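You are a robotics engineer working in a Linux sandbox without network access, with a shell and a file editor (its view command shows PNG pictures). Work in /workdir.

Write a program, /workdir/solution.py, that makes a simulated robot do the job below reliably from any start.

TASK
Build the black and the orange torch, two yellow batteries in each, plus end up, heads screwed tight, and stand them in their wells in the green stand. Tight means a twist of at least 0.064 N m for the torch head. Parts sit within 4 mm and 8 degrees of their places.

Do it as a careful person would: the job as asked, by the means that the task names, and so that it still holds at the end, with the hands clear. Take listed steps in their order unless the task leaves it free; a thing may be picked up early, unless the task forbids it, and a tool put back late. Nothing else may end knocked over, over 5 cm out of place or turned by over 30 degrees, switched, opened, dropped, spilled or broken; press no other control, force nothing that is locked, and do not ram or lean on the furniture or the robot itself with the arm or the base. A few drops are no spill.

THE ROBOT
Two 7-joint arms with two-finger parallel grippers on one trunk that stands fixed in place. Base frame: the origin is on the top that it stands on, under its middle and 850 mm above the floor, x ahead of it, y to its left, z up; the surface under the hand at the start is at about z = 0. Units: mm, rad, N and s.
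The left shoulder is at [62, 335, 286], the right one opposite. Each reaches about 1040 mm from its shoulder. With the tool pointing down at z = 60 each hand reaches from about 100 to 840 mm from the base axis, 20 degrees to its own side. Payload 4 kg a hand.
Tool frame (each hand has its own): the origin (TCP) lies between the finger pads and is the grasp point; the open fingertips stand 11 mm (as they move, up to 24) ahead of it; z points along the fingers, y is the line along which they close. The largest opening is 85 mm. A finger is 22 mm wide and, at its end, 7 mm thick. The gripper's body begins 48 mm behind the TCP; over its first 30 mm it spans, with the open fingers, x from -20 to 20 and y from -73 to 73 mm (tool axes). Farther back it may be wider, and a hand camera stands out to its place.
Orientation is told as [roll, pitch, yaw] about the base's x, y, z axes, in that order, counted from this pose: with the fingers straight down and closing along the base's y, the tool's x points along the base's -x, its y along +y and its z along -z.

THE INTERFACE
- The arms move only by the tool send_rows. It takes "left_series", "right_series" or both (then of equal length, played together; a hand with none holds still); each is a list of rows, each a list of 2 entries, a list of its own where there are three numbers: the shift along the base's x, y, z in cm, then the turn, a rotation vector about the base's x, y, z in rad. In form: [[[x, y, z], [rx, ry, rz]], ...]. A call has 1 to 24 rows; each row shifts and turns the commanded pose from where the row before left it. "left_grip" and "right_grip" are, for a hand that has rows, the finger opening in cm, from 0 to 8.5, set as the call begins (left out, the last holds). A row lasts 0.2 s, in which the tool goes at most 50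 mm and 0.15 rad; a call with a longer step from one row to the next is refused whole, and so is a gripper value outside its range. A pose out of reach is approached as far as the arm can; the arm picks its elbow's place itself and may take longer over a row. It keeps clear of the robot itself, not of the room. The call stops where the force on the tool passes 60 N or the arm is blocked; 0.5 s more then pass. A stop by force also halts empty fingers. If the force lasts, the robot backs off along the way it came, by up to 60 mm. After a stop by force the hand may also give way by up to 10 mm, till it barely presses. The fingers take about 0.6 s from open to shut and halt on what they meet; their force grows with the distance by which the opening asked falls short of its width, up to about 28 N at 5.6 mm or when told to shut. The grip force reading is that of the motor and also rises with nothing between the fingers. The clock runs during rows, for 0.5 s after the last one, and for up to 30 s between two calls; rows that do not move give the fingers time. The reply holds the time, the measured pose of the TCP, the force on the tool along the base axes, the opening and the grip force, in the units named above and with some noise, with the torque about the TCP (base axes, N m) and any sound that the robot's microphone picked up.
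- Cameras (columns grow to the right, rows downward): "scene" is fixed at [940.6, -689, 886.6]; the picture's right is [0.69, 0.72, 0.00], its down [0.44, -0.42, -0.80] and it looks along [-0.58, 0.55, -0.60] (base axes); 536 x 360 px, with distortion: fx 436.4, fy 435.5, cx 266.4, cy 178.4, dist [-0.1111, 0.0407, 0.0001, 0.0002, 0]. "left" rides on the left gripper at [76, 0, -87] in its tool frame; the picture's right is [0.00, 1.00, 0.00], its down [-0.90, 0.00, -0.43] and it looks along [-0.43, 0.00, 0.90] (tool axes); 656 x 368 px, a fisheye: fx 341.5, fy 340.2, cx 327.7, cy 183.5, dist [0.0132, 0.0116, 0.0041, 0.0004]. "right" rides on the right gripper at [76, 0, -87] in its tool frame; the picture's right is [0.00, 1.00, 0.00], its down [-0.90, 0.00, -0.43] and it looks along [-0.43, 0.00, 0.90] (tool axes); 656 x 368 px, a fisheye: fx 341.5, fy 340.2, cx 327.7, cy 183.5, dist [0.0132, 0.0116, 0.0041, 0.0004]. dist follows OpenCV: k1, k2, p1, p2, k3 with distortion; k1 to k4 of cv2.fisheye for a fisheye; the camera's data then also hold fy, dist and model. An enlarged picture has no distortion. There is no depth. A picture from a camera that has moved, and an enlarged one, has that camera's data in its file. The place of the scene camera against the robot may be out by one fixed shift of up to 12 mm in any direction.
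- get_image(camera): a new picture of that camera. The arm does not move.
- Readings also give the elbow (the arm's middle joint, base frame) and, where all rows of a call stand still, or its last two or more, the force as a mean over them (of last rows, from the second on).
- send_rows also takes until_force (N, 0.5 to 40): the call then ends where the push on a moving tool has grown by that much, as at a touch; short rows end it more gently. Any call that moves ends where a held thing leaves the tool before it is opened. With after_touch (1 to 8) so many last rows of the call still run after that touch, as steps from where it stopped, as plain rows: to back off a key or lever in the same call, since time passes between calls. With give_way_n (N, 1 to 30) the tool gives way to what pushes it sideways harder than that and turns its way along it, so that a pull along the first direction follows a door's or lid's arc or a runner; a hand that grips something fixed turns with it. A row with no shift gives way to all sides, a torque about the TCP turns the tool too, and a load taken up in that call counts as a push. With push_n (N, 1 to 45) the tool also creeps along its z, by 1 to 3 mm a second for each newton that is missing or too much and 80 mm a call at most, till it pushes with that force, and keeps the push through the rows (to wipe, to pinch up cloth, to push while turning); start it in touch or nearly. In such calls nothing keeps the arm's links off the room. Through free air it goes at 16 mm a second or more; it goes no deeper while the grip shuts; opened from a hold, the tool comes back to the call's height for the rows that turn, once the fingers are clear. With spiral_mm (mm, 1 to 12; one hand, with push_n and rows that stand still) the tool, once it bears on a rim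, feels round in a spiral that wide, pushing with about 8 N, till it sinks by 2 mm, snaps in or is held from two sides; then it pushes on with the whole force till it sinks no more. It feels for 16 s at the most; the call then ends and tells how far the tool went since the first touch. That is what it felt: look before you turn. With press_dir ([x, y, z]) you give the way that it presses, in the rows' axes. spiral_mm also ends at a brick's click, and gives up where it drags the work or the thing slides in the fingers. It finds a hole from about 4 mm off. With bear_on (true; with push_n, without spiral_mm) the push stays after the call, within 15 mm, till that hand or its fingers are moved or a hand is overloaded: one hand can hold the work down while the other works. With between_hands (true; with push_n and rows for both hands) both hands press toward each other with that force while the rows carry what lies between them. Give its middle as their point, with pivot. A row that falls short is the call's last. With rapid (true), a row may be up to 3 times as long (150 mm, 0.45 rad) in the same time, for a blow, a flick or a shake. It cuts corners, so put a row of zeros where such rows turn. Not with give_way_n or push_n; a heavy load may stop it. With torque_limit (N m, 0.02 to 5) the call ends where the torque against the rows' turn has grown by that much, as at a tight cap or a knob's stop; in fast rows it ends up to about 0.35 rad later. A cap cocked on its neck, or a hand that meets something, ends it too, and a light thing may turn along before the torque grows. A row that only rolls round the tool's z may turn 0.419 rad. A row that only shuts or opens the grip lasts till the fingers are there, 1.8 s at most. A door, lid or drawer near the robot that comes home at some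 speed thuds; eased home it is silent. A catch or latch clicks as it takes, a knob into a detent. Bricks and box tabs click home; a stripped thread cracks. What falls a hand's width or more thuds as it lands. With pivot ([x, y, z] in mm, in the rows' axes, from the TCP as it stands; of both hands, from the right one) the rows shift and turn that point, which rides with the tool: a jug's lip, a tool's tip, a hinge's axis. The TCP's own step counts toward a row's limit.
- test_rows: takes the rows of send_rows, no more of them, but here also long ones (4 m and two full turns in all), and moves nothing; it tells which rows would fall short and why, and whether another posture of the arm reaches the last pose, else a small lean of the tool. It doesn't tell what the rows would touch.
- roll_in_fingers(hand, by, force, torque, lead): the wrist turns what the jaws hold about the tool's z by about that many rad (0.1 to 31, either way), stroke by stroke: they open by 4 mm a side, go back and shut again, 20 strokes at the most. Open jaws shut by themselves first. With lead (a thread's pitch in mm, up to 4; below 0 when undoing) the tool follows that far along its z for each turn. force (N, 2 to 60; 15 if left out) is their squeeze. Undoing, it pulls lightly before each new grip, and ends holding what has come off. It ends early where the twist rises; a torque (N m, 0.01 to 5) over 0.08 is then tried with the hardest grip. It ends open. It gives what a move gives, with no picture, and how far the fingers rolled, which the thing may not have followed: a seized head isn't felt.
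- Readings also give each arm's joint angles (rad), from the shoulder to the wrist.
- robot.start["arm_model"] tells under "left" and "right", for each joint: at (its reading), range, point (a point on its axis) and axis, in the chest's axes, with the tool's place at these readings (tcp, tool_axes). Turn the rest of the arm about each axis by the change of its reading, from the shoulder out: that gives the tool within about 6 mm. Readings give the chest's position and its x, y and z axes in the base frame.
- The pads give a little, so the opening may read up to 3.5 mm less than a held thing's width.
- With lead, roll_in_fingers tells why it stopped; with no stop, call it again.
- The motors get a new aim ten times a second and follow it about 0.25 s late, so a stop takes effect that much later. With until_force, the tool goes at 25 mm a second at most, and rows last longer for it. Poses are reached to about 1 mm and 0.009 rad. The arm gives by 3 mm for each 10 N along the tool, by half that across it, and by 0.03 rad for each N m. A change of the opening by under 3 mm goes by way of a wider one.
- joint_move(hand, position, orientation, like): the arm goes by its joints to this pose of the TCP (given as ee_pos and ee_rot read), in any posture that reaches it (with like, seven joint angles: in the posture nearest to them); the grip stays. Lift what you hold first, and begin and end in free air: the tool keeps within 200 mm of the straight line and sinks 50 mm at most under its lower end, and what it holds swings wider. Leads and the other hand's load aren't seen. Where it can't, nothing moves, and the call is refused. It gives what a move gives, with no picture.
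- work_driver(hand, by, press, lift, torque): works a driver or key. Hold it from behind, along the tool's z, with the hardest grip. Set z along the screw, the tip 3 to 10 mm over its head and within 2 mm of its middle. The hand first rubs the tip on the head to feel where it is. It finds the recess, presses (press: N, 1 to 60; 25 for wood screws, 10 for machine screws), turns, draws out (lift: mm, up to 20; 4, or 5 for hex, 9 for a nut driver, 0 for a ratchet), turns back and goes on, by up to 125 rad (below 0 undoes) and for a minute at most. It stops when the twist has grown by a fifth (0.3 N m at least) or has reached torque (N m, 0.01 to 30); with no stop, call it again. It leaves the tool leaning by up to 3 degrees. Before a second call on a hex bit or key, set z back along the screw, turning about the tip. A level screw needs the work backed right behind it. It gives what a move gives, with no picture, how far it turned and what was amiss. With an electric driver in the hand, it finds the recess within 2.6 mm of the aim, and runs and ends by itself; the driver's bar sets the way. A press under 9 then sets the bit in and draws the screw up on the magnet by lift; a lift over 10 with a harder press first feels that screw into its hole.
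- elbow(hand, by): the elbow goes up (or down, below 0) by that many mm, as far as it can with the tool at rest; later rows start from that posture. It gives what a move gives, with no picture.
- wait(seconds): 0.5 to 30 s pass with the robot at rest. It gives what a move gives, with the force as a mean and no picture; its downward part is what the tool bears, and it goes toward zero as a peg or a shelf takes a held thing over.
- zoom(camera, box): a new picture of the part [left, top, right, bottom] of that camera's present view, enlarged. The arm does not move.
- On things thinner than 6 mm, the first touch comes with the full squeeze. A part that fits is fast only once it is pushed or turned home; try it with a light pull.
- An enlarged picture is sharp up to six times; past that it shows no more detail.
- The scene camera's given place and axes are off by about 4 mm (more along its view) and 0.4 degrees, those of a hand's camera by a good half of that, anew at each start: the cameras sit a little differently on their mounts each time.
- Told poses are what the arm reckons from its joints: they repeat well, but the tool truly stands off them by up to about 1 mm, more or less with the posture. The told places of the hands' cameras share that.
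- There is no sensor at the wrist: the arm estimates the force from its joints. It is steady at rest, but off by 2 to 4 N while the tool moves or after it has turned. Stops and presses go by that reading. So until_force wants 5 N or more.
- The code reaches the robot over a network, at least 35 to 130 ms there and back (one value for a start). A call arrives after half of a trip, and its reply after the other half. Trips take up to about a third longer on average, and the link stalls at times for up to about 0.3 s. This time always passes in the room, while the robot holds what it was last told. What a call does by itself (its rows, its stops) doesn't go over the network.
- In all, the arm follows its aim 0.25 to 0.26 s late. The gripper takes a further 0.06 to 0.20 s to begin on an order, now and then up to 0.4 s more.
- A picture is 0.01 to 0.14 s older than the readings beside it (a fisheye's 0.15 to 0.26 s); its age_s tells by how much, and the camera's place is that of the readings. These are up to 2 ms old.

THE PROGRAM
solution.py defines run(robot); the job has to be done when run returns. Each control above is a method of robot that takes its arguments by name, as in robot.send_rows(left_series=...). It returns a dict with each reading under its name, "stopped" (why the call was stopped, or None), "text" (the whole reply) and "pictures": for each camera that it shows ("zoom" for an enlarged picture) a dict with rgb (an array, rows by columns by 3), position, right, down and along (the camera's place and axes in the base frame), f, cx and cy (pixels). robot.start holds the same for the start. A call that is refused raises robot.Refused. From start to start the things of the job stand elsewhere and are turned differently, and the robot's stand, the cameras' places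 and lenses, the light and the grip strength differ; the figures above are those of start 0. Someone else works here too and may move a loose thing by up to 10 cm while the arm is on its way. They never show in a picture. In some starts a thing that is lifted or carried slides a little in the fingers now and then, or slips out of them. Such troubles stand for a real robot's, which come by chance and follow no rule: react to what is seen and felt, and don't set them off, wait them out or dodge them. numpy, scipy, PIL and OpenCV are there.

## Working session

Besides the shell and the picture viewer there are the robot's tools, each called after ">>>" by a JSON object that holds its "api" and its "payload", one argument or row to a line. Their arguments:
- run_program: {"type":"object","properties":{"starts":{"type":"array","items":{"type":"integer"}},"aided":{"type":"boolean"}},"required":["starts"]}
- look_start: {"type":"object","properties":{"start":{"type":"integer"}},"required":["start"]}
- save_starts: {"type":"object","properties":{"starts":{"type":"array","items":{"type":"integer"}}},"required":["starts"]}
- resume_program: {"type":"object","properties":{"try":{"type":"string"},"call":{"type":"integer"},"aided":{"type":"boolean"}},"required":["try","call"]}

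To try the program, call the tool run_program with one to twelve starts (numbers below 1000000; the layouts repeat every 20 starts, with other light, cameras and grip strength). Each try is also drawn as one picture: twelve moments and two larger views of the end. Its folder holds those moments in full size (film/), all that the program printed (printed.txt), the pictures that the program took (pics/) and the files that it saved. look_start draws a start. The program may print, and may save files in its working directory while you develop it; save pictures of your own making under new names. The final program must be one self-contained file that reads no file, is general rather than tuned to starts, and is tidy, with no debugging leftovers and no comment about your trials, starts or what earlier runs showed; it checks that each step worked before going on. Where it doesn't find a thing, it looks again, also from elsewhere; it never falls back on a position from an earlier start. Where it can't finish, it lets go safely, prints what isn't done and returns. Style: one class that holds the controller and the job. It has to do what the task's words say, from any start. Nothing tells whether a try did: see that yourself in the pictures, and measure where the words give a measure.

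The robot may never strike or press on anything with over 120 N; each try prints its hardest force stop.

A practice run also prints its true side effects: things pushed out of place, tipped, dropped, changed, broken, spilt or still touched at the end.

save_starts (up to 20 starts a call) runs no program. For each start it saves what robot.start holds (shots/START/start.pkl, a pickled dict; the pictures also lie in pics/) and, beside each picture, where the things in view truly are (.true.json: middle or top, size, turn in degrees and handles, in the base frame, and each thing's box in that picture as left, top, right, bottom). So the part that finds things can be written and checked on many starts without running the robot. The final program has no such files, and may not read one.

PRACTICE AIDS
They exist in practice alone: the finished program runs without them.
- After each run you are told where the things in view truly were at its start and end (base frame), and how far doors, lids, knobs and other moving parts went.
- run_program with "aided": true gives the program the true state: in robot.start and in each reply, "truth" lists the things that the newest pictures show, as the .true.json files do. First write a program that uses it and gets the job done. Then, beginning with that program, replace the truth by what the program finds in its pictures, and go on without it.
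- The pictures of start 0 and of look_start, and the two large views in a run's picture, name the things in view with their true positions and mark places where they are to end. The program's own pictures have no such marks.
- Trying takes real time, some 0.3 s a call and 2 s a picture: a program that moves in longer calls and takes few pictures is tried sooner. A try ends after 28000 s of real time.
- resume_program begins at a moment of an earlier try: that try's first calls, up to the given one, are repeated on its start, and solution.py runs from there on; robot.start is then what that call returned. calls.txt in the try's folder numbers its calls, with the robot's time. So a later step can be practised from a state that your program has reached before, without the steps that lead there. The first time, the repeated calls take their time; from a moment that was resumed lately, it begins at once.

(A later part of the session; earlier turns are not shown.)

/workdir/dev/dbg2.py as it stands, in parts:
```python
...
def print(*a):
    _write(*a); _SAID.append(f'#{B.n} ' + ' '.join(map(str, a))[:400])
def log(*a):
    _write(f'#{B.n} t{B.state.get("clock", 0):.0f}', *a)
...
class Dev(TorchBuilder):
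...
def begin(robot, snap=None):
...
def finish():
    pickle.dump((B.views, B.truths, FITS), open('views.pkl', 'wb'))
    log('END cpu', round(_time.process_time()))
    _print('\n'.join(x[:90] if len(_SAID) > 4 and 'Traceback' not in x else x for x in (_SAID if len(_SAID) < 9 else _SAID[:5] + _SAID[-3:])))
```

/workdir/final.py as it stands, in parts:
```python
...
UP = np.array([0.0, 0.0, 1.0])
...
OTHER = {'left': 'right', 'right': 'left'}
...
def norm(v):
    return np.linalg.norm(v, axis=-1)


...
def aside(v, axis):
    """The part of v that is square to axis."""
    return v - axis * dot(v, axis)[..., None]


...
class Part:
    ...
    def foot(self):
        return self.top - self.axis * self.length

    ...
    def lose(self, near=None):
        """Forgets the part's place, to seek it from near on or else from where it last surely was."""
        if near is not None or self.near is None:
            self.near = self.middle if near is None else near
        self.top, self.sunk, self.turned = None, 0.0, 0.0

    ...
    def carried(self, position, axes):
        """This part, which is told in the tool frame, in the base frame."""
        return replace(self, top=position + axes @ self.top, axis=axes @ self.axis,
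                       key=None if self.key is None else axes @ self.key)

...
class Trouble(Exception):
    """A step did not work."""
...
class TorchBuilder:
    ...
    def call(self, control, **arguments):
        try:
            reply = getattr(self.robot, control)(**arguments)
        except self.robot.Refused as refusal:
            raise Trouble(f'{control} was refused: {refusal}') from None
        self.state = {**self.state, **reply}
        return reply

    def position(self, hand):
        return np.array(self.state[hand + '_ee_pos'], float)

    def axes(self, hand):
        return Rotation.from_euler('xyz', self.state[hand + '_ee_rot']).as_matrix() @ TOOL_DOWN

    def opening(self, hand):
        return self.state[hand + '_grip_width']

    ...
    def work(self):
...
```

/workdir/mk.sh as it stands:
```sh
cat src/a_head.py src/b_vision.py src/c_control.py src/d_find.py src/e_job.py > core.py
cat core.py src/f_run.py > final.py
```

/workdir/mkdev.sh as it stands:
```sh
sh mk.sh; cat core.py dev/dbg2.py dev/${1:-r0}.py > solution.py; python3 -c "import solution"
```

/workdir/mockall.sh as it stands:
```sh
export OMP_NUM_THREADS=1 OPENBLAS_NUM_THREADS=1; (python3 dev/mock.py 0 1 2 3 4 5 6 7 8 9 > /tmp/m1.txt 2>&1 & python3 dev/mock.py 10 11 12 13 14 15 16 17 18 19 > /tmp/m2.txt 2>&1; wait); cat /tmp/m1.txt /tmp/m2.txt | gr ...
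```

```bash
cd /workdir && cat > dev/r6.py <<'E'

def run(robot):
    b = begin(robot)
    rng = np.random.default_rng(int(abs(b.position('left').sum() * 1000 + robot.start['pictures']['scene']['rgb'].sum())))
    inner = Dev.play
    dropped = []
    def play(self, hand, positions, axes, **options):
        part = self.held[hand]
        if part and not options and len(positions) > 2 and dropped.count(part) < 1 and len(dropped) < 5 and not self.held[OTHER[hand]]:
            for k in range(1, len(positions) - 1):
                load = self.hold[hand].carried(positions[k], axes[k])
                free = min(load.top[2], load.foot[2]) > 45 and norm(aside(load.foot - self.tube.top, UP)) + max(0, load.foot[2] - self.tube.top[2] - 5) * 10 > 30
                if free and rng.random() < (0.045 if part.kind == 'battery' else 0.025):
                    stopped = inner(self, hand, positions[:k], axes[:k])
                    if stopped: return stopped
                    dropped.append(part); width = self.opening(hand)
                    middle = self.load(hand).middle
                    hold, self.held[hand], self.hold[hand] = self.hold[hand], None, None
                    inner(self, hand, positions[k:k + 2], axes[k:k + 2], **{hand + '_grip': (width + 6) / 10})
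                    part.lose(middle)
                    self.call('wait', seconds=2)
                    log('DROP', part, middle)
                    raise Trouble(f'drop {part} {middle.round()}')
        return inner(self, hand, positions, axes, **options)
    Dev.play = play
    try:
        b.work()
    except Exception:
        print(traceback.format_exc())
    _SAID[:] = [x[:70] for x in _SAID[-1:]] + [f'drops {len(dropped)}, lines {len(_SAID)}']
    finish()
E
sh mkdev.sh r6; cp final.py final_042.py; sh mockall.sh
```

```text
      1 0 (0, 0) sim 426 calls 198 cpu 4 10 ybat:l-0 ybat:l15 bhea:l-165 bhea:r-0 btor:r15 obar:r15 ybat:r15 ybat:l-0 ohea:l-0 otor:l-15
      1 1 (50, -100) sim 418 calls 194 cpu 4 10 ybat:l15 ybat:l-0 bhea:l-165 bhea:r-0 btor:r-0 obar:r-0 ybat:r15 ybat:l-0 ohea:l-0 otor:r-0
      1 2 (50, -150) sim 422 calls 196 cpu 5 10 ybat:l-0 ybat:l-0 bhea:l-165 bhea:r0 btor:r-0 obar:r-0 ybat:r15 ybat:l-15 ohea:l-0 otor:r0
      1 3 (0, 0) sim 407 calls 188 cpu 4 10 ybat:l15 ybat:l15 bhea:l-165 bhea:r-0 btor:r15 obar:r-15 ybat:r15 ybat:r30 ohea:r15 otor:r15
      1 4 (50, -50) sim 409 calls 190 cpu 4 10 ybat:l15 ybat:l-0 bhea:l-165 bhea:r0 btor:r15 obar:r15 ybat:r15 ybat:r15 ohea:r15 otor:r-15
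      1 5 (0, 0) sim 416 calls 192 cpu 5 10 ybat:l15 ybat:l-0 bhea:l-165 bhea:r0 btor:r15 obar:l-0 ybat:l-0 ybat:l-15 ohea:l15 otor:l15
      1 6 (0, 0) sim 412 calls 191 cpu 4 10 ybat:l-0 ybat:l-0 bhea:l-165 bhea:r0 btor:r15 obar:r-15 ybat:r15 ybat:r30 ohea:r15 otor:r15
      1 7 (50, -100) sim 399 calls 187 cpu 4 10 ybat:l15 ybat:l-0 bhea:l-165 bhea:r0 btor:r0 obar:r45 ybat:r15 ybat:r15 ohea:r15 otor:r-0
      1 8 (0, 0) sim 414 calls 192 cpu 5 10 ybat:r15 ybat:r-15 bhea:r-165 bhea:l-0 btor:l-0 obar:l-0 ybat:l15 ybat:l15 ohea:l-0 otor:l-15
      1 9 (0, 100) sim 416 calls 193 cpu 5 10 ybat:l15 ybat:l-0 bhea:r-165 bhea:l0 btor:l-0 obar:l-0 ybat:l30 ybat:l-0 ohea:l15 otor:l-0
      1 10 (50, 50) sim 422 calls 196 cpu 4 10 ybat:l-0 ybat:r15 bhea:r-165 bhea:l0 btor:l0 obar:l-0 ybat:l15 ybat:l-0 ohea:l-0 otor:l15
      1 11 (0, 0) sim 409 calls 190 cpu 4 10 ybat:l15 ybat:l15 bhea:l-165 bhea:r0 btor:r15 obar:r15 ybat:r-15 ybat:r15 ohea:r15 otor:r15
      1 12 (50, -50) sim 430 calls 198 cpu 4 10 ybat:l-0 ybat:l15 bhea:l-165 bhea:r0 btor:r15 obar:r15 ybat:r15 ybat:l-0 ohea:l-0 otor:l30
      1 13 (50, -50) sim 424 calls 198 cpu 4 10 ybat:r15 ybat:r15 bhea:r-165 bhea:l-0 btor:l-15 obar:l-0 ybat:l-0 ybat:l-0 ohea:l-0 otor:l30
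      1 14 (0, -50) sim 408 calls 191 cpu 5 10 ybat:l15 ybat:l-0 bhea:l-165 bhea:r0 btor:r-0 obar:r-15 ybat:l-0 ybat:l-0 ohea:l-0 otor:l-15
      1 15 (50, 0) sim 402 calls 188 cpu 4 10 ybat:l-0 ybat:l-0 bhea:r-165 bhea:l0 btor:l0 obar:l-0 ybat:l-0 ybat:l15 ohea:l-0 otor:l-15
      1 16 (50, -100) sim 420 calls 194 cpu 5 10 ybat:l-0 ybat:l-0 bhea:l-165 bhea:r0 btor:r0 obar:r15 ybat:r15 ybat:l-0 ohea:l-0 otor:r-0
      1 17 (50, -100) sim 412 calls 190 cpu 5 10 ybat:l15 ybat:l-0 bhea:l-165 bhea:r-0 btor:r0 obar:r-0 ybat:r15 ybat:r15 ohea:l-0 otor:r-0
      1 18 (50, -50) sim 416 calls 195 cpu 5 10 ybat:l-0 ybat:l-0 bhea:l-165 bhea:r0 btor:r15 obar:r-15 ybat:r15 ybat:l-0 ohea:l-0 otor:l30
      1 19 (0, 0) sim 411 calls 190 cpu 4 10 ybat:l-0 ybat:l-0 bhea:l-165 bhea:r-0 btor:r15 obar:r30 ybat:r15 ybat:r30 ohea:r15 otor:r15
```

>>> {"api": "run_program", "payload": {
  "starts": [140,141,142,143,144,145,146,147,148,149],
  "aided": true
}}

```text
start 140: the program ran to its end; ended at 2931 s after 1022 calls; force stops 0; side effects: none; picture: runs/043_start140/film.png
truly, at the start (base frame, mm): torch barrel middle [338.0, 270.0, 162.0], turned -81.0 degrees; long life battery middle [493.0, 229.0, 25.0], turned -31.0 degrees; long life battery middle [284.0, -174.0, 25.0], turned -2.0 degrees; torch barrel middle [287.0, -124.0, 61.0], turned -67.0 degrees; long life battery middle [71.0, -133.0, 25.0], turned 52.0 degrees; long life battery middle [157.0, 161.0, 25.0], turned 106.0 degrees; torch head middle [323.0, 177.0, 51.0], turned -90.0 degrees; torch head middle [207.0, -97.0, 15.0], turned -87.0 degrees; inspection lamp switch middle [475.0, -98.0, 441.0], turned to -18.0 degrees (shut -18.0, open 18.0); black torch switch middle [320.0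, 265.0, 181.0], slid to -0.0 (shut 0.0, open 7.0); torch head middle [500.0, -308.0, 135.0], turned -82.0 degrees; torch head middle [500.0, -373.0, 135.0], turned -102.0 degrees; blue torch switch middle [481.0, -310.0, 87.0], slid to 0.0 (shut 0.0, open 7.0); optical fibre middle [372.0, 274.0, 97.0]; torch middle [499.0, -308.0, 69.0], turned -82.0 degrees; optical fibre middle [309.0, 309.0, 106.0]
truly, at the end (base frame, mm): torch barrel middle [395.0, -183.0, 67.0], turned 161.0 degrees; torch barrel middle [396.0, -267.0, 67.0], turned -45.0 degrees; long life battery middle [397.0, -267.0, 97.0], turned -133.0 degrees; torch head middle [395.0, -183.0, 133.0], turned 124.0 degrees; torch head middle [396.0, -267.0, 133.0], turned -5.0 degrees; tester contact slider middle [230.0, -477.0, 40.0], slid to 30.0 (shut 0.0, open 30.0); torch head middle [500.0, -438.0, 135.0], turned -87.0 degrees; battery test button middle [192.0, -470.0, 26.0], slid to -0.0 (shut 0.0, open 3.0); blackened torch bulb middle [365.0, -450.0, 19.0], turned -90.0 degrees; acrylic post middle [95.0, 566.0, 39.0], turned -90.0 degrees; acrylic post middle [95.0, 614.0, 39.0], turned -90.0 degrees; battery tester middle [217.0, -435.0, 24.0], turned -90.0 degrees; torch bulb middle [365.0, -410.0, 19.0], turned -90.0 degrees; bulb rack middle [365.0, -430.0, 8.0], turned -90.0 degrees; torch head middle [500.0, -373.0, 135.0], turned -102.0 degrees; post holder middle [95.0, 590.0, 10.0], turned -90.0 degrees
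truly, parts that move: inspection lamp switch turns from -18 (shut) to 18 (open) degrees: -18 at the start, -18 to -18 on the way, -18 at the end; black torch switch slides from 0 (shut) to 7 (open) mm: -0 at the start, -0 to -0 on the way, -0 at the end; blue torch switch slides from 0 (shut) to 7 (open) mm: 0 at the start, 0 to 0 on the way, 0 at the end; sprung fixture plate slides from 0 (shut) to 4 (open) mm: -0 at the start, -0 to 0.3 on the way, -0 at the end; orange torch switch slides from 0 (shut) to 7 (open) mm: 0 at the start, 0 to 0 on the way, -0 at the end; limit switch roller lever turns from 0 (shut) to 9 (open) degrees: -0 at the start, -0 to 0.2 on the way, -0 at the end; red torch switch slides from 0 (shut) to 7 (open) mm: 0 at the start, 0 to 0 on the way, 0 at the end; tester contact slider slides from 0 (shut) to 30 (open) mm: 30 at the start, 30 to 30 on the way, 30 at the end
#1017 Both torches are built and stand in their wells.
drops 4, lines 21

start 141: the program ran to its end; ended at 677 s after 396 calls; force stops 0; side effects: none; picture: runs/043_start141/film.png
truly, at the start (base frame, mm): torch barrel middle [388.0, 171.0, 162.0], turned -81.0 degrees; long life battery middle [272.0, -200.0, 25.0], turned 123.0 degrees; long life battery middle [205.0, -276.0, 25.0], turned 170.0 degrees; torch barrel middle [188.0, -91.0, 61.0], turned 55.0 degrees; long life battery middle [261.0, 125.0, 25.0], turned -134.0 degrees; long life battery middle [217.0, -198.0, 25.0], turned -85.0 degrees; torch head middle [373.0, 77.0, 51.0], turned -90.0 degrees; torch head middle [330.0, -262.0, 15.0], turned -65.0 degrees; inspection lamp switch middle [525.0, -198.0, 441.0], turned to -18.0 degrees (shut -18.0, open 18.0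); black torch switch middle [370.0, 165.0, 181.0], slid to -0.0 (shut 0.0, open 7.0); optical fibre middle [422.0, 174.0, 97.0]; optical fibre middle [358.0, 209.0, 106.0]; sprung fixture plate middle [374.0, 145.0, 57.0], slid to -0.0 (shut 0.0, open 4.0); torch head middle [550.0, -408.0, 135.0], turned -82.0 degrees; limit switch roller lever middle [343.0, 16.0, 26.0], turned to -0.0 degrees (shut 0.0, open 9.0); blue torch switch middle [531.0, -410.0, 87.0], slid to 0.0 (shut 0.0, open 7.0)
truly, at the end (base frame, mm): torch barrel middle [445.0, -284.0, 67.0], turned -135.0 degrees; long life battery middle [445.0, -368.0, 97.0], turned 47.0 degrees; torch barrel middle [446.0, -367.0, 67.0], turned -150.0 degrees; long life battery middle [445.0, -369.0, 47.0], turned -100.0 degrees; torch head middle [445.0, -284.0, 133.0], turned 140.0 degrees; torch head middle [446.0, -368.0, 133.0], turned -47.0 degrees; tester contact slider middle [280.0, -577.0, 40.0], slid to 30.0 (shut 0.0, open 30.0); battery test button middle [242.0, -570.0, 26.0], slid to -0.0 (shut 0.0, open 3.0); battery tester middle [268.0, -535.0, 24.0], turned -90.0 degrees; acrylic post middle [145.0, 514.0, 39.0], turned -90.0 degrees; blackened torch bulb middle [415.0, -550.0, 19.0], turned -90.0 degrees; torch head middle [550.0, -538.0, 135.0], turned -87.0 degrees; acrylic post middle [145.0, 466.0, 39.0], turned -90.0 degrees; torch bulb middle [415.0, -510.0, 19.0], turned -90.0 degrees; bulb rack middle [415.0, -530.0, 8.0], turned -90.0 degrees; rechargeable battery middle [295.0, -401.0, 29.0], turned -65.0 degrees
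truly, parts that move: inspection lamp switch turns from -18 (shut) to 18 (open) degrees: -18 at the start, -18 to -18 on the way, -18 at the end; black torch switch slides from 0 (shut) to 7 (open) mm: -0 at the start, -0 to -0 on the way, -0 at the end; sprung fixture plate slides from 0 (shut) to 4 (open) mm: -0 at the start, -0 to 0.1 on the way, -0 at the end; limit switch roller lever turns from 0 (shut) to 9 (open) degrees: -0 at the start, -0 to -0 on the way, -0 at the end; blue torch switch slides from 0 (shut) to 7 (open) mm: 0 at the start, 0 to 0 on the way, 0 at the end; orange torch switch slides from 0 (shut) to 7 (open) mm: 0 at the start, 0 to 0 on the way, -0 at the end; red torch switch slides from 0 (shut) to 7 (open) mm: 0 at the start, 0 to 0 on the way, 0 at the end; tester contact slider slides from 0 (shut) to 30 (open) mm: 30 at the start, 30 to 30 on the way, 30 at the end
#394 Both torches are built and stand in their wells.
drops 3, lines 4

start 142: the program ran to its end; ended at 1128 s after 617 calls; force stops 0; side effects: none; picture: runs/043_start142/film.png
truly, at the start (base frame, mm): torch barrel middle [388.0, 120.0, 162.0], turned -81.0 degrees; long life battery middle [209.0, -205.0, 25.0], turned 78.0 degrees; long life battery middle [401.0, -267.0, 25.0], turned -93.0 degrees; torch barrel middle [228.0, -124.0, 61.0], turned 7.0 degrees; long life battery middle [29.0, -126.0, 25.0], turned 64.0 degrees; long life battery middle [285.0, 50.0, 25.0], turned 89.0 degrees; torch head middle [373.0, 27.0, 51.0], turned -90.0 degrees; torch head middle [273.0, -277.0, 15.0], turned -61.0 degrees; torch head middle [550.0, -458.0, 135.0], turned -82.0 degrees; black torch switch middle [370.0, 115.0, 181.0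], slid to -0.0 (shut 0.0, open 7.0); torch head middle [550.0, -523.0, 135.0], turned -102.0 degrees; blue torch switch middle [531.0, -460.0, 87.0], slid to 0.0 (shut 0.0, open 7.0); red torch switch middle [531.0, -519.0, 87.0], slid to 0.0 (shut 0.0, open 7.0); torch head middle [550.0, -588.0, 135.0], turned -87.0 degrees; torch middle [549.0, -458.0, 69.0], turned -82.0 degrees; optical fibre middle [422.0, 124.0, 97.0]
truly, at the end (base frame, mm): torch barrel middle [445.0, -333.0, 67.0], turned -133.0 degrees; torch barrel middle [389.0, 120.0, 162.0], turned -85.0 degrees; long life battery middle [389.0, 122.0, 145.0], turned 24.0 degrees; long life battery middle [383.0, 75.0, 58.0], turned -118.0 degrees; torch head middle [445.0, -333.0, 133.0], turned 144.0 degrees; torch head middle [273.0, -277.0, 15.0], turned -61.0 degrees; tester contact slider middle [280.0, -627.0, 40.0], slid to 30.0 (shut 0.0, open 30.0); battery test button middle [242.0, -620.0, 26.0], slid to -0.0 (shut 0.0, open 3.0); battery tester middle [267.0, -585.0, 24.0], turned -90.0 degrees; rechargeable battery middle [295.0, -451.0, 29.0], turned -65.0 degrees; alkaline battery middle [243.0, -449.0, 29.0], turned -115.0 degrees; zinc carbon battery middle [347.0, -453.0, 29.0], turned -15.0 degrees; blackened torch bulb middle [415.0, -600.0, 19.0], turned -90.0 degrees; torch bulb middle [415.0, -560.0, 19.0], turned -90.0 degrees; torch head middle [550.0, -588.0, 135.0], turned -87.0 degrees; torch bulb middle [415.0, -520.0, 19.0], turned -90.0 degrees
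truly, parts that move: black torch switch slides from 0 (shut) to 7 (open) mm: -0 at the start, -0 to -0 on the way, -0 at the end; blue torch switch slides from 0 (shut) to 7 (open) mm: 0 at the start, 0 to 0 on the way, 0 at the end; red torch switch slides from 0 (shut) to 7 (open) mm: 0 at the start, 0 to 0 on the way, 0 at the end; orange torch switch slides from 0 (shut) to 7 (open) mm: 0 at the start, 0 to 0 on the way, 0 at the end; tester contact slider slides from 0 (shut) to 30 (open) mm: 30 at the start, 30 to 30 on the way, 30 at the end; battery test button slides from 0 (shut) to 3 (open) mm: -0 at the start, -0 to -0 on the way, -0 at the end; sprung fixture plate slides from 0 (shut) to 4 (open) mm: -0 at the start, -0 to 0.7 on the way, -0 at the end; limit switch roller lever turns from 0 (shut) to 9 (open) degrees: -0 at the start, -0 to 1 on the way, -0 at the end
#614 Stopped: not to be found: yellow battery. Not done: load the oran
drops 3, lines 17

start 143: the program ran to its end; ended at 830 s after 432 calls; force stops 0; side effects: none; picture: runs/043_start143/film.png
truly, at the start (base frame, mm): torch barrel middle [338.0, 270.0, 162.0], turned -81.0 degrees; long life battery middle [119.0, -51.0, 25.0], turned 20.0 degrees; long life battery middle [215.0, 48.0, 25.0], turned 21.0 degrees; torch barrel middle [299.0, -130.0, 61.0], turned -44.0 degrees; long life battery middle [213.0, 200.0, 25.0], turned 135.0 degrees; long life battery middle [28.0, -136.0, 25.0], turned 139.0 degrees; torch head middle [323.0, 177.0, 51.0], turned -90.0 degrees; torch head middle [259.0, -57.0, 15.0], turned -81.0 degrees; optical fibre middle [350.0, 48.0, 60.0]; black torch switch middle [320.0, 265.0, 181.0], slid to -0.0 (shut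 0.0, open 7.0); optical fibre middle [372.0, 274.0, 97.0]; optical fibre middle [309.0, 309.0, 106.0]; limit switch roller lever middle [293.0, 115.0, 26.0], turned to -0.0 degrees (shut 0.0, open 9.0); torch bulb middle [565.0, -43.0, 40.0], turned 160.0 degrees; torch head middle [500.0, -308.0, 135.0], turned -82.0 degrees; alkaline battery middle [297.0, -246.0, 29.0], turned -40.0 degrees
truly, at the end (base frame, mm): torch barrel middle [394.0, -184.0, 67.0], turned -120.0 degrees; torch barrel middle [395.0, -267.0, 67.0], turned -69.0 degrees; torch head middle [395.0, -184.0, 133.0], turned 84.0 degrees; torch head middle [395.0, -267.0, 133.0], turned -24.0 degrees; tester contact slider middle [230.0, -477.0, 40.0], slid to 30.0 (shut 0.0, open 30.0); battery test button middle [192.0, -470.0, 26.0], slid to -0.0 (shut 0.0, open 3.0); torch head middle [500.0, -438.0, 135.0], turned -87.0 degrees; blackened torch bulb middle [365.0, -450.0, 19.0], turned -90.0 degrees; acrylic post middle [95.0, 566.0, 39.0], turned -90.0 degrees; acrylic post middle [95.0, 614.0, 39.0], turned -90.0 degrees; green torch switch middle [481.0, -439.0, 87.0], slid to 0.0 (shut 0.0, open 7.0); battery tester middle [217.0, -435.0, 24.0], turned -90.0 degrees; optical fibre middle [309.0, 309.0, 106.0]; torch bulb middle [365.0, -410.0, 19.0], turned -90.0 degrees; bulb rack middle [365.0, -430.0, 8.0], turned -90.0 degrees; torch head middle [500.0, -373.0, 135.0], turned -102.0 degrees
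truly, parts that move: black torch switch slides from 0 (shut) to 7 (open) mm: -0 at the start, -0 to -0 on the way, -0 at the end; limit switch roller lever turns from 0 (shut) to 9 (open) degrees: -0 at the start, -0 to 0.7 on the way, -0 at the end; orange torch switch slides from 0 (shut) to 7 (open) mm: 0 at the start, 0 to 0 on the way, -0 at the end; blue torch switch slides from 0 (shut) to 7 (open) mm: 0 at the start, 0 to 0 on the way, 0 at the end; red torch switch slides from 0 (shut) to 7 (open) mm: 0 at the start, 0 to 0 on the way, 0 at the end; tester contact slider slides from 0 (shut) to 30 (open) mm: 30 at the start, 30 to 30 on the way, 30 at the end; battery test button slides from 0 (shut) to 3 (open) mm: -0 at the start, -0 to -0 on the way, -0 at the end; green torch switch slides from 0 (shut) to 7 (open) mm: 0 at the start, 0 to 0 on the way, 0 at the end
#430 Both torches are built and stand in their wells.
drops 3, lines 6

start 144: the program ran to its end; ended at 711 s after 407 calls; force stops 0; side effects: none; picture: runs/043_start144/film.png
truly, at the start (base frame, mm): torch barrel middle [388.0, 220.0, 162.0], turned -81.0 degrees; long life battery middle [276.0, 70.0, 25.0], turned -44.0 degrees; long life battery middle [247.0, -125.0, 25.0], turned 55.0 degrees; torch barrel middle [165.0, -126.0, 61.0], turned 114.0 degrees; long life battery middle [284.0, -70.0, 25.0], turned 7.0 degrees; long life battery middle [430.0, -152.0, 25.0], turned -62.0 degrees; torch head middle [373.0, 127.0, 51.0], turned -90.0 degrees; torch head middle [260.0, -195.0, 15.0], turned -99.0 degrees; inspection lamp switch middle [525.0, -148.0, 441.0], turned to -18.0 degrees (shut -18.0, open 18.0); black torch switch middle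 [370.0, 215.0, 181.0], slid to -0.0 (shut 0.0, open 7.0); optical fibre middle [422.0, 224.0, 97.0]; optical fibre middle [359.0, 259.0, 106.0]; orange torch switch middle [183.0, -119.0, 79.0], slid to 0.0 (shut 0.0, open 7.0); sprung fixture plate middle [374.0, 195.0, 57.0], slid to -0.0 (shut 0.0, open 4.0); rechargeable battery middle [295.0, -294.0, 29.0], turned -90.0 degrees; torch head middle [550.0, -358.0, 135.0], turned -82.0 degrees
truly, at the end (base frame, mm): torch barrel middle [446.0, -233.0, 67.0], turned 90.0 degrees; long life battery middle [447.0, -234.0, 47.0], turned 133.0 degrees; long life battery middle [445.0, -317.0, 97.0], turned 57.0 degrees; torch barrel middle [445.0, -316.0, 67.0], turned -121.0 degrees; long life battery middle [447.0, -234.0, 97.0], turned -155.0 degrees; long life battery middle [445.0, -317.0, 47.0], turned -78.0 degrees; torch head middle [446.0, -233.0, 133.0], turned 52.0 degrees; torch head middle [446.0, -316.0, 133.0], turned -99.0 degrees; tester contact slider middle [280.0, -527.0, 40.0], slid to 30.0 (shut 0.0, open 30.0); battery test button middle [242.0, -520.0, 26.0], slid to -0.0 (shut 0.0, open 3.0); acrylic post middle [145.0, 564.0, 39.0], turned -90.0 degrees; battery tester middle [267.0, -485.0, 24.0], turned -90.0 degrees; acrylic post middle [145.0, 516.0, 39.0], turned -90.0 degrees; blackened torch bulb middle [415.0, -500.0, 19.0], turned -90.0 degrees; post holder middle [145.0, 540.0, 10.0], turned -90.0 degrees; torch head middle [550.0, -488.0, 135.0], turned -87.0 degrees
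truly, parts that move: inspection lamp switch turns from -18 (shut) to 18 (open) degrees: -18 at the start, -18 to -18 on the way, -18 at the end; black torch switch slides from 0 (shut) to 7 (open) mm: -0 at the start, -0 to -0 on the way, -0 at the end; orange torch switch slides from 0 (shut) to 7 (open) mm: 0 at the start, 0 to 0 on the way, -0 at the end; sprung fixture plate slides from 0 (shut) to 4 (open) mm: -0 at the start, -0 to 0.2 on the way, -0 at the end; limit switch roller lever turns from 0 (shut) to 9 (open) degrees: -0 at the start, -0 to -0 on the way, -0 at the end; blue torch switch slides from 0 (shut) to 7 (open) mm: 0 at the start, 0 to 0 on the way, 0 at the end; red torch switch slides from 0 (shut) to 7 (open) mm: 0 at the start, 0 to 0 on the way, 0 at the end; tester contact slider slides from 0 (shut) to 30 (open) mm: 30 at the start, 30 to 30 on the way, 30 at the end
#405 Both torches are built and stand in their wells.
drops 2, lines 3

start 145: the program ran to its end; ended at 898 s after 549 calls; force stops 0; side effects: tw cell0 on the floor; picture: runs/043_start145/film.png
truly, at the start (base frame, mm): torch barrel middle [338.0, 271.0, 162.0], turned -81.0 degrees; long life battery middle [172.0, -122.0, 25.0], turned -176.0 degrees; long life battery middle [244.0, -77.0, 25.0], turned 82.0 degrees; torch barrel middle [83.0, -67.0, 61.0], turned 130.0 degrees; long life battery middle [227.0, 125.0, 25.0], turned -79.0 degrees; long life battery middle [52.0, -186.0, 25.0], turned -12.0 degrees; torch head middle [323.0, 177.0, 51.0], turned -90.0 degrees; torch head middle [192.0, -17.0, 15.0], turned -39.0 degrees; inspection lamp switch middle [475.0, -98.0, 441.0], turned to -18.0 degrees (shut -18.0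, open 18.0); black torch switch middle [320.0, 265.0, 181.0], slid to -0.0 (shut 0.0, open 7.0); optical fibre middle [372.0, 274.0, 97.0]; optical fibre middle [308.0, 309.0, 106.0]; torch head middle [500.0, -308.0, 135.0], turned -82.0 degrees; sprung fixture plate middle [324.0, 245.0, 57.0], slid to -0.0 (shut 0.0, open 4.0); torch head middle [500.0, -372.0, 135.0], turned -102.0 degrees; alkaline battery middle [297.0, -246.0, 29.0], turned -40.0 degrees
truly, at the end (base frame, mm): torch barrel middle [395.0, -184.0, 67.0], turned 166.0 degrees; torch barrel middle [338.0, 270.0, 162.0], turned -80.0 degrees; torch head middle [395.0, -184.0, 133.0], turned -10.0 degrees; torch head middle [192.0, -17.0, 15.0], turned -39.0 degrees; tester contact slider middle [230.0, -477.0, 40.0], slid to 30.0 (shut 0.0, open 30.0); battery test button middle [192.0, -470.0, 26.0], slid to -0.0 (shut 0.0, open 3.0); torch head middle [500.0, -438.0, 135.0], turned -87.0 degrees; blackened torch bulb middle [365.0, -450.0, 19.0], turned -90.0 degrees; acrylic post middle [95.0, 566.0, 39.0], turned -90.0 degrees; acrylic post middle [95.0, 614.0, 39.0], turned -90.0 degrees; battery tester middle [218.0, -435.0, 24.0], turned -90.0 degrees; optical fibre middle [308.0, 309.0, 106.0]; torch bulb middle [365.0, -410.0, 19.0], turned -90.0 degrees; bulb rack middle [365.0, -430.0, 8.0], turned -90.0 degrees; torch head middle [500.0, -372.0, 135.0], turned -102.0 degrees; post holder middle [95.0, 590.0, 10.0], turned -90.0 degrees
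truly, parts that move: inspection lamp switch turns from -18 (shut) to 18 (open) degrees: -18 at the start, -18 to -18 on the way, -18 at the end; black torch switch slides from 0 (shut) to 7 (open) mm: -0 at the start, -0 to -0 on the way, -0 at the end; sprung fixture plate slides from 0 (shut) to 4 (open) mm: -0 at the start, -0 to 0.6 on the way, -0 at the end; orange torch switch slides from 0 (shut) to 7 (open) mm: 0 at the start, 0 to 0 on the way, 0 at the end; blue torch switch slides from 0 (shut) to 7 (open) mm: 0 at the start, 0 to 0 on the way, 0 at the end; red torch switch slides from 0 (shut) to 7 (open) mm: 0 at the start, 0 to 0 on the way, 0 at the end; tester contact slider slides from 0 (shut) to 30 (open) mm: 30 at the start, 30 to 30 on the way, 30 at the end; battery test button slides from 0 (shut) to 3 (open) mm: -0 at the start, -0 to -0 on the way, -0 at the end
#545 Stopped: not to be found: yellow battery. Not done: load the oran
drops 3, lines 9

start 146: the program ran to its end; ended at 730 s after 414 calls; force stops 0; side effects: none; picture: runs/043_start146/film.png
truly, at the start (base frame, mm): torch barrel middle [338.0, 271.0, 162.0], turned -81.0 degrees; long life battery middle [57.0, -163.0, 25.0], turned 114.0 degrees; long life battery middle [302.0, -149.0, 25.0], turned 4.0 degrees; torch barrel middle [110.0, 34.0, 61.0], turned 146.0 degrees; long life battery middle [266.0, -29.0, 25.0], turned -51.0 degrees; long life battery middle [311.0, -96.0, 25.0], turned -18.0 degrees; torch head middle [323.0, 177.0, 51.0], turned -90.0 degrees; torch head middle [239.0, -112.0, 15.0], turned -76.0 degrees; black torch switch middle [320.0, 265.0, 181.0], slid to -0.0 (shut 0.0, open 7.0); torch head middle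 [500.0, -308.0, 135.0], turned -82.0 degrees; optical fibre middle [372.0, 274.0, 97.0]; torch head middle [500.0, -372.0, 135.0], turned -102.0 degrees; optical fibre middle [308.0, 309.0, 106.0]; blue torch switch middle [481.0, -310.0, 87.0], slid to 0.0 (shut 0.0, open 7.0); optical fibre middle [350.0, 48.0, 60.0]; sprung fixture plate middle [324.0, 245.0, 57.0], slid to -0.0 (shut 0.0, open 4.0)
truly, at the end (base frame, mm): torch barrel middle [395.0, -183.0, 67.0], turned -106.0 degrees; long life battery middle [395.0, -268.0, 97.0], turned 77.0 degrees; torch barrel middle [394.0, -266.0, 67.0], turned -120.0 degrees; torch head middle [396.0, -183.0, 133.0], turned -146.0 degrees; torch head middle [395.0, -267.0, 133.0], turned -71.0 degrees; tester contact slider middle [230.0, -477.0, 40.0], slid to 30.0 (shut 0.0, open 30.0); battery test button middle [192.0, -470.0, 26.0], slid to -0.0 (shut 0.0, open 3.0); torch head middle [500.0, -438.0, 135.0], turned -87.0 degrees; blackened torch bulb middle [365.0, -450.0, 19.0], turned -90.0 degrees; acrylic post middle [95.0, 566.0, 39.0], turned -90.0 degrees; acrylic post middle [95.0, 614.0, 39.0], turned -90.0 degrees; green torch switch middle [481.0, -439.0, 87.0], slid to 0.0 (shut 0.0, open 7.0); battery tester middle [218.0, -435.0, 24.0], turned -90.0 degrees; optical fibre middle [308.0, 309.0, 106.0]; torch bulb middle [365.0, -410.0, 19.0], turned -90.0 degrees; bulb rack middle [365.0, -430.0, 8.0], turned -90.0 degrees
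truly, parts that move: black torch switch slides from 0 (shut) to 7 (open) mm: -0 at the start, -0 to -0 on the way, 0 at the end; blue torch switch slides from 0 (shut) to 7 (open) mm: 0 at the start, 0 to 0 on the way, 0 at the end; sprung fixture plate slides from 0 (shut) to 4 (open) mm: -0 at the start, -0 to 0.3 on the way, -0 at the end; limit switch roller lever turns from 0 (shut) to 9 (open) degrees: -0 at the start, -0 to 0.1 on the way, -0 at the end; orange torch switch slides from 0 (shut) to 7 (open) mm: 0 at the start, 0 to 0 on the way, -0 at the end; red torch switch slides from 0 (shut) to 7 (open) mm: 0 at the start, 0 to 0 on the way, 0 at the end; tester contact slider slides from 0 (shut) to 30 (open) mm: 30 at the start, 30 to 30 on the way, 30 at the end; battery test button slides from 0 (shut) to 3 (open) mm: -0 at the start, -0 to -0 on the way, -0 at the end
#409 Both torches are built and stand in their wells.
drops 2, lines 4

start 147: the program ran to its end; ended at 818 s after 491 calls; force stops 0; side effects: none; picture: runs/043_start147/film.png
truly, at the start (base frame, mm): torch barrel middle [388.0, 170.0, 162.0], turned -81.0 degrees; long life battery middle [311.0, -90.0, 25.0], turned 112.0 degrees; long life battery middle [320.0, -242.0, 25.0], turned -50.0 degrees; torch barrel middle [132.0, -226.0, 61.0], turned 130.0 degrees; long life battery middle [145.0, -113.0, 25.0], turned -26.0 degrees; long life battery middle [262.0, 66.0, 25.0], turned 155.0 degrees; torch head middle [373.0, 77.0, 51.0], turned -90.0 degrees; torch head middle [263.0, -176.0, 15.0], turned -89.0 degrees; black torch switch middle [370.0, 165.0, 181.0], slid to -0.0 (shut 0.0, open 7.0); optical fibre middle [422.0, 174.0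, 97.0]; optical fibre middle [359.0, 209.0, 106.0]; sprung fixture plate middle [374.0, 145.0, 57.0], slid to -0.0 (shut 0.0, open 4.0); optical fibre middle [399.0, -52.0, 60.0]; banana plug middle [498.0, 59.0, 6.0], turned -62.0 degrees; black test lead middle [635.0, 6.0, 8.0]; limit switch roller lever middle [343.0, 15.0, 26.0], turned to -0.0 degrees (shut 0.0, open 9.0)
truly, at the end (base frame, mm): torch barrel middle [443.0, -283.0, 67.0], turned -105.0 degrees; long life battery middle [445.0, -369.0, 97.0], turned 19.0 degrees; torch barrel middle [445.0, -368.0, 67.0], turned -150.0 degrees; long life battery middle [444.0, -369.0, 47.0], turned -89.0 degrees; torch head middle [444.0, -283.0, 133.0], turned -39.0 degrees; torch head middle [445.0, -368.0, 133.0], turned -130.0 degrees; tester contact slider middle [280.0, -577.0, 40.0], slid to 30.0 (shut 0.0, open 30.0); battery test button middle [242.0, -570.0, 26.0], slid to -0.0 (shut 0.0, open 3.0); battery tester middle [267.0, -535.0, 24.0], turned -90.0 degrees; acrylic post middle [145.0, 514.0, 39.0], turned -90.0 degrees; blackened torch bulb middle [415.0, -550.0, 19.0], turned -90.0 degrees; acrylic post middle [145.0, 466.0, 39.0], turned -90.0 degrees; torch head middle [550.0, -538.0, 135.0], turned -87.0 degrees; torch bulb middle [415.0, -510.0, 19.0], turned -90.0 degrees; bulb rack middle [415.0, -530.0, 8.0], turned -90.0 degrees; rechargeable battery middle [295.0, -401.0, 29.0], turned -65.0 degrees
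truly, parts that move: black torch switch slides from 0 (shut) to 7 (open) mm: -0 at the start, -0 to -0 on the way, -0 at the end; sprung fixture plate slides from 0 (shut) to 4 (open) mm: -0 at the start, -0 to -0 on the way, -0 at the end; limit switch roller lever turns from 0 (shut) to 9 (open) degrees: -0 at the start, -0 to -0 on the way, -0 at the end; orange torch switch slides from 0 (shut) to 7 (open) mm: 0 at the start, 0 to 0 on the way, -0 at the end; blue torch switch slides from 0 (shut) to 7 (open) mm: 0 at the start, 0 to 0 on the way, 0 at the end; red torch switch slides from 0 (shut) to 7 (open) mm: 0 at the start, 0 to 0 on the way, 0 at the end; tester contact slider slides from 0 (shut) to 30 (open) mm: 30 at the start, 30 to 30 on the way, 30 at the end; battery test button slides from 0 (shut) to 3 (open) mm: -0 at the start, -0 to -0 on the way, -0 at the end
#489 Both torches are built and stand in their wells.
drops 4, lines 5

start 148: the program ran to its end; ended at 800 s after 451 calls; force stops 0; side effects: none; picture: runs/043_start148/film.png
truly, at the start (base frame, mm): torch barrel middle [338.0, 270.0, 162.0], turned -81.0 degrees; long life battery middle [474.0, 6.0, 25.0], turned -96.0 degrees; long life battery middle [207.0, 262.0, 25.0], turned 89.0 degrees; torch barrel middle [74.0, -69.0, 61.0], turned 121.0 degrees; long life battery middle [186.0, 198.0, 25.0], turned -39.0 degrees; long life battery middle [150.0, 45.0, 25.0], turned -2.0 degrees; torch head middle [323.0, 177.0, 51.0], turned -90.0 degrees; torch head middle [153.0, -151.0, 15.0], turned -87.0 degrees; inspection lamp switch middle [475.0, -98.0, 441.0], turned to -18.0 degrees (shut -18.0, open 18.0); black torch switch middle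 [320.0, 265.0, 181.0], slid to -0.0 (shut 0.0, open 7.0); optical fibre middle [350.0, 48.0, 60.0]; optical fibre middle [309.0, 309.0, 106.0]; optical fibre middle [372.0, 274.0, 97.0]; torch bulb middle [565.0, -43.0, 40.0], turned 160.0 degrees; banana plug middle [448.0, 159.0, 6.0], turned -62.0 degrees; black test lead middle [586.0, 106.0, 8.0]
truly, at the end (base frame, mm): torch barrel middle [395.0, -184.0, 67.0], turned -120.0 degrees; torch barrel middle [396.0, -268.0, 67.0], turned 21.0 degrees; torch head middle [395.0, -184.0, 133.0], turned 92.0 degrees; torch head middle [396.0, -268.0, 133.0], turned 75.0 degrees; tester contact slider middle [230.0, -477.0, 40.0], slid to 30.0 (shut 0.0, open 30.0); torch head middle [500.0, -438.0, 135.0], turned -87.0 degrees; battery test button middle [192.0, -470.0, 26.0], slid to -0.0 (shut 0.0, open 3.0); blackened torch bulb middle [365.0, -450.0, 19.0], turned -90.0 degrees; acrylic post middle [95.0, 566.0, 39.0], turned -90.0 degrees; acrylic post middle [95.0, 614.0, 39.0], turned -90.0 degrees; green torch switch middle [481.0, -439.0, 87.0], slid to 0.0 (shut 0.0, open 7.0); battery tester middle [217.0, -435.0, 24.0], turned -90.0 degrees; optical fibre middle [309.0, 309.0, 106.0]; torch bulb middle [365.0, -410.0, 19.0], turned -90.0 degrees; bulb rack middle [365.0, -430.0, 8.0], turned -90.0 degrees; torch head middle [500.0, -373.0, 135.0], turned -102.0 degrees
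truly, parts that move: inspection lamp switch turns from -18 (shut) to 18 (open) degrees: -18 at the start, -18 to -18 on the way, -18 at the end; black torch switch slides from 0 (shut) to 7 (open) mm: -0 at the start, -0 to -0 on the way, -0 at the end; sprung fixture plate slides from 0 (shut) to 4 (open) mm: -0 at the start, -0 to 0.5 on the way, -0 at the end; limit switch roller lever turns from 0 (shut) to 9 (open) degrees: -0 at the start, -0 to 0.7 on the way, -0 at the end; orange torch switch slides from 0 (shut) to 7 (open) mm: 0 at the start, 0 to 0 on the way, -0 at the end; blue torch switch slides from 0 (shut) to 7 (open) mm: 0 at the start, 0 to 0 on the way, 0 at the end; red torch switch slides from 0 (shut) to 7 (open) mm: 0 at the start, 0 to 0 on the way, 0 at the end; tester contact slider slides from 0 (shut) to 30 (open) mm: 30 at the start, 30 to 30 on the way, 30 at the end
#449 Both torches are built and stand in their wells.
drops 4, lines 6

start 149: the program ran to its end; ended at 835 s after 502 calls; force stops 0; side effects: none; picture: runs/043_start149/film.png
truly, at the start (base frame, mm): torch barrel middle [338.0, 371.0, 162.0], turned -81.0 degrees; long life battery middle [67.0, 159.0, 25.0], turned -150.0 degrees; long life battery middle [267.0, -40.0, 25.0], turned -173.0 degrees; torch barrel middle [-40.0, 97.0, 61.0], turned 127.0 degrees; long life battery middle [265.0, 47.0, 25.0], turned 135.0 degrees; long life battery middle [213.0, 207.0, 25.0], turned 134.0 degrees; torch head middle [323.0, 277.0, 51.0], turned -90.0 degrees; torch head middle [146.0, -41.0, 15.0], turned -52.0 degrees; black torch switch middle [320.0, 365.0, 181.0], slid to -0.0 (shut 0.0, open 7.0); optical fibre middle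 [372.0, 374.0, 97.0]; optical fibre middle [308.0, 409.0, 106.0]; sprung fixture plate middle [324.0, 345.0, 57.0], slid to -0.0 (shut 0.0, open 4.0); optical fibre middle [350.0, 148.0, 60.0]; limit switch roller lever middle [293.0, 216.0, 26.0], turned to -0.0 degrees (shut 0.0, open 9.0); torch head middle [500.0, -208.0, 135.0], turned -82.0 degrees; banana plug middle [448.0, 259.0, 6.0], turned -62.0 degrees
truly, at the end (base frame, mm): torch barrel middle [395.0, -83.0, 67.0], turned 179.0 degrees; long life battery middle [396.0, -167.0, 97.0], turned -141.0 degrees; torch barrel middle [396.0, -167.0, 67.0], turned -135.0 degrees; torch head middle [395.0, -84.0, 133.0], turned 32.0 degrees; torch head middle [396.0, -167.0, 133.0], turned -45.0 degrees; optical fibre middle [308.0, 409.0, 106.0]; optical fibre middle [372.0, 374.0, 97.0]; tester contact slider middle [230.0, -377.0, 40.0], slid to 30.0 (shut 0.0, open 30.0); sprung fixture plate middle [324.0, 345.0, 57.0], slid to -0.0 (shut 0.0, open 4.0); battery test button middle [192.0, -370.0, 26.0], slid to -0.0 (shut 0.0, open 3.0); torch head middle [500.0, -338.0, 135.0], turned -87.0 degrees; white wire middle [482.0, 669.0, 2.0]; blackened torch bulb middle [365.0, -350.0, 19.0], turned -90.0 degrees; battery tester middle [218.0, -335.0, 24.0], turned -90.0 degrees; bulb rack middle [365.0, -330.0, 8.0], turned -90.0 degrees; torch bulb middle [365.0, -310.0, 19.0], turned -90.0 degrees
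truly, parts that move: black torch switch slides from 0 (shut) to 7 (open) mm: -0 at the start, -0 to -0 on the way, -0 at the end; sprung fixture plate slides from 0 (shut) to 4 (open) mm: -0 at the start, -0 to 0.5 on the way, -0 at the end; limit switch roller lever turns from 0 (shut) to 9 (open) degrees: -0 at the start, -0 to 0.7 on the way, -0 at the end; blue torch switch slides from 0 (shut) to 7 (open) mm: 0 at the start, 0 to 0 on the way, 0 at the end; red torch switch slides from 0 (shut) to 7 (open) mm: 0 at the start, 0 to 0 on the way, 0 at the end; green torch switch slides from 0 (shut) to 7 (open) mm: 0 at the start, 0 to 0 on the way, 0 at the end; tester contact slider slides from 0 (shut) to 30 (open) mm: 30 at the start, 30 to 30 on the way, 30 at the end; battery test button slides from 0 (shut) to 3 (open) mm: -0 at the start, -0 to -0 on the way, -0 at the end
#499 Both torches are built and stand in their wells.
drops 4, lines 5
```

```bash
cd /workdir && cp final_042.py solution.py && for s in 142 140 145; do echo == $s; grep -n -v "^#" runs/043_start$s/log.txt | cut -c1-150 | head -24; done
```

```text
== 142
137:drop yellow battery [340.  77. 248.]
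183:no hand can grip the yellow battery
217:no hand can grip the yellow battery
254:no hand can grip the yellow battery
345:no hand can grip the yellow battery
390:the yellow battery is not where it was
635:drop yellow battery [302. -56. 229.]
678:no hand can grip the yellow battery
711:no hand can grip the yellow battery
746:no hand can grip the yellow battery
906:the right hand met something beside the black head
1028:drop black torch [317. -49. 313.]
1106:the black torch is not where it was
1305:no hand can grip the yellow battery
1359:no hand can grip the yellow battery
1413:no hand can grip the yellow battery
1654:Stopped: not to be found: yellow battery. Not done: load the orange barrel; screw on the orange head; stand the orange torch in its well.
== 140
211:drop yellow battery [257. 244. 260.]
270:no clear way for the right arm
500:drop black torch [357. -85. 312.]
676:the left hand met something beside the black torch
718:the left hand met something beside the black torch
759:the left hand met something beside the black torch
801:the left hand met something beside the black torch
835:no hand can grip the black torch
851:no hand can grip the black torch
1157:the black torch is not where it was
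1362:the black torch is not where it was
1774:the black torch is not where it was
1809:the black torch is not where it was
2110:the black torch is not where it was
2353:the left hand met something beside the black torch
2393:the left hand met something beside the black torch
2435:the left hand met something beside the black torch
2469:no hand can grip the black torch
2637:drop yellow battery [ 285. -175.   76.]
2757:drop yellow battery [271. 183. 259.]
2985:Both torches are built and stand in their wells.
== 145
164:the left hand missed the yellow battery
172:the yellow battery is not where it was
246:drop black head [325. 168.  96.]
466:drop yellow battery [285. 128. 218.]
574:the yellow battery is not where it was
712:drop yellow battery [  53. -185.   76.]
806:the yellow battery does not show in the right hand
816:the yellow battery does not show in the right hand
1017:Stopped: not to be found: yellow battery. Not done: load the orange barrel; screw on the orange head; stand the orange torch in its well.
```

```bash
cd /workdir && cmp solution.py final_042.py && echo same && wc -l solution.py && python3 -c "import ast;ast.parse(open('solution.py').read())" && grep -n "truth\|open(" solution.py | head; ls
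```

```text
same
2001 solution.py
core.py
dev
final.py
final_027.py
final_031.py
final_039.py
final_042.py
lg.sh
m131.png
mk.sh
mk2.sh
mkdev.sh
mockall.sh
mont.py
pics
runs
shots
solution.py
src
src_bak1
src_bak2
src_bak3
src_bak4
src_bak5
src_bak6
src_bak7
src_bak8
src_bak9
st.sh
start0
tl.py
v
```

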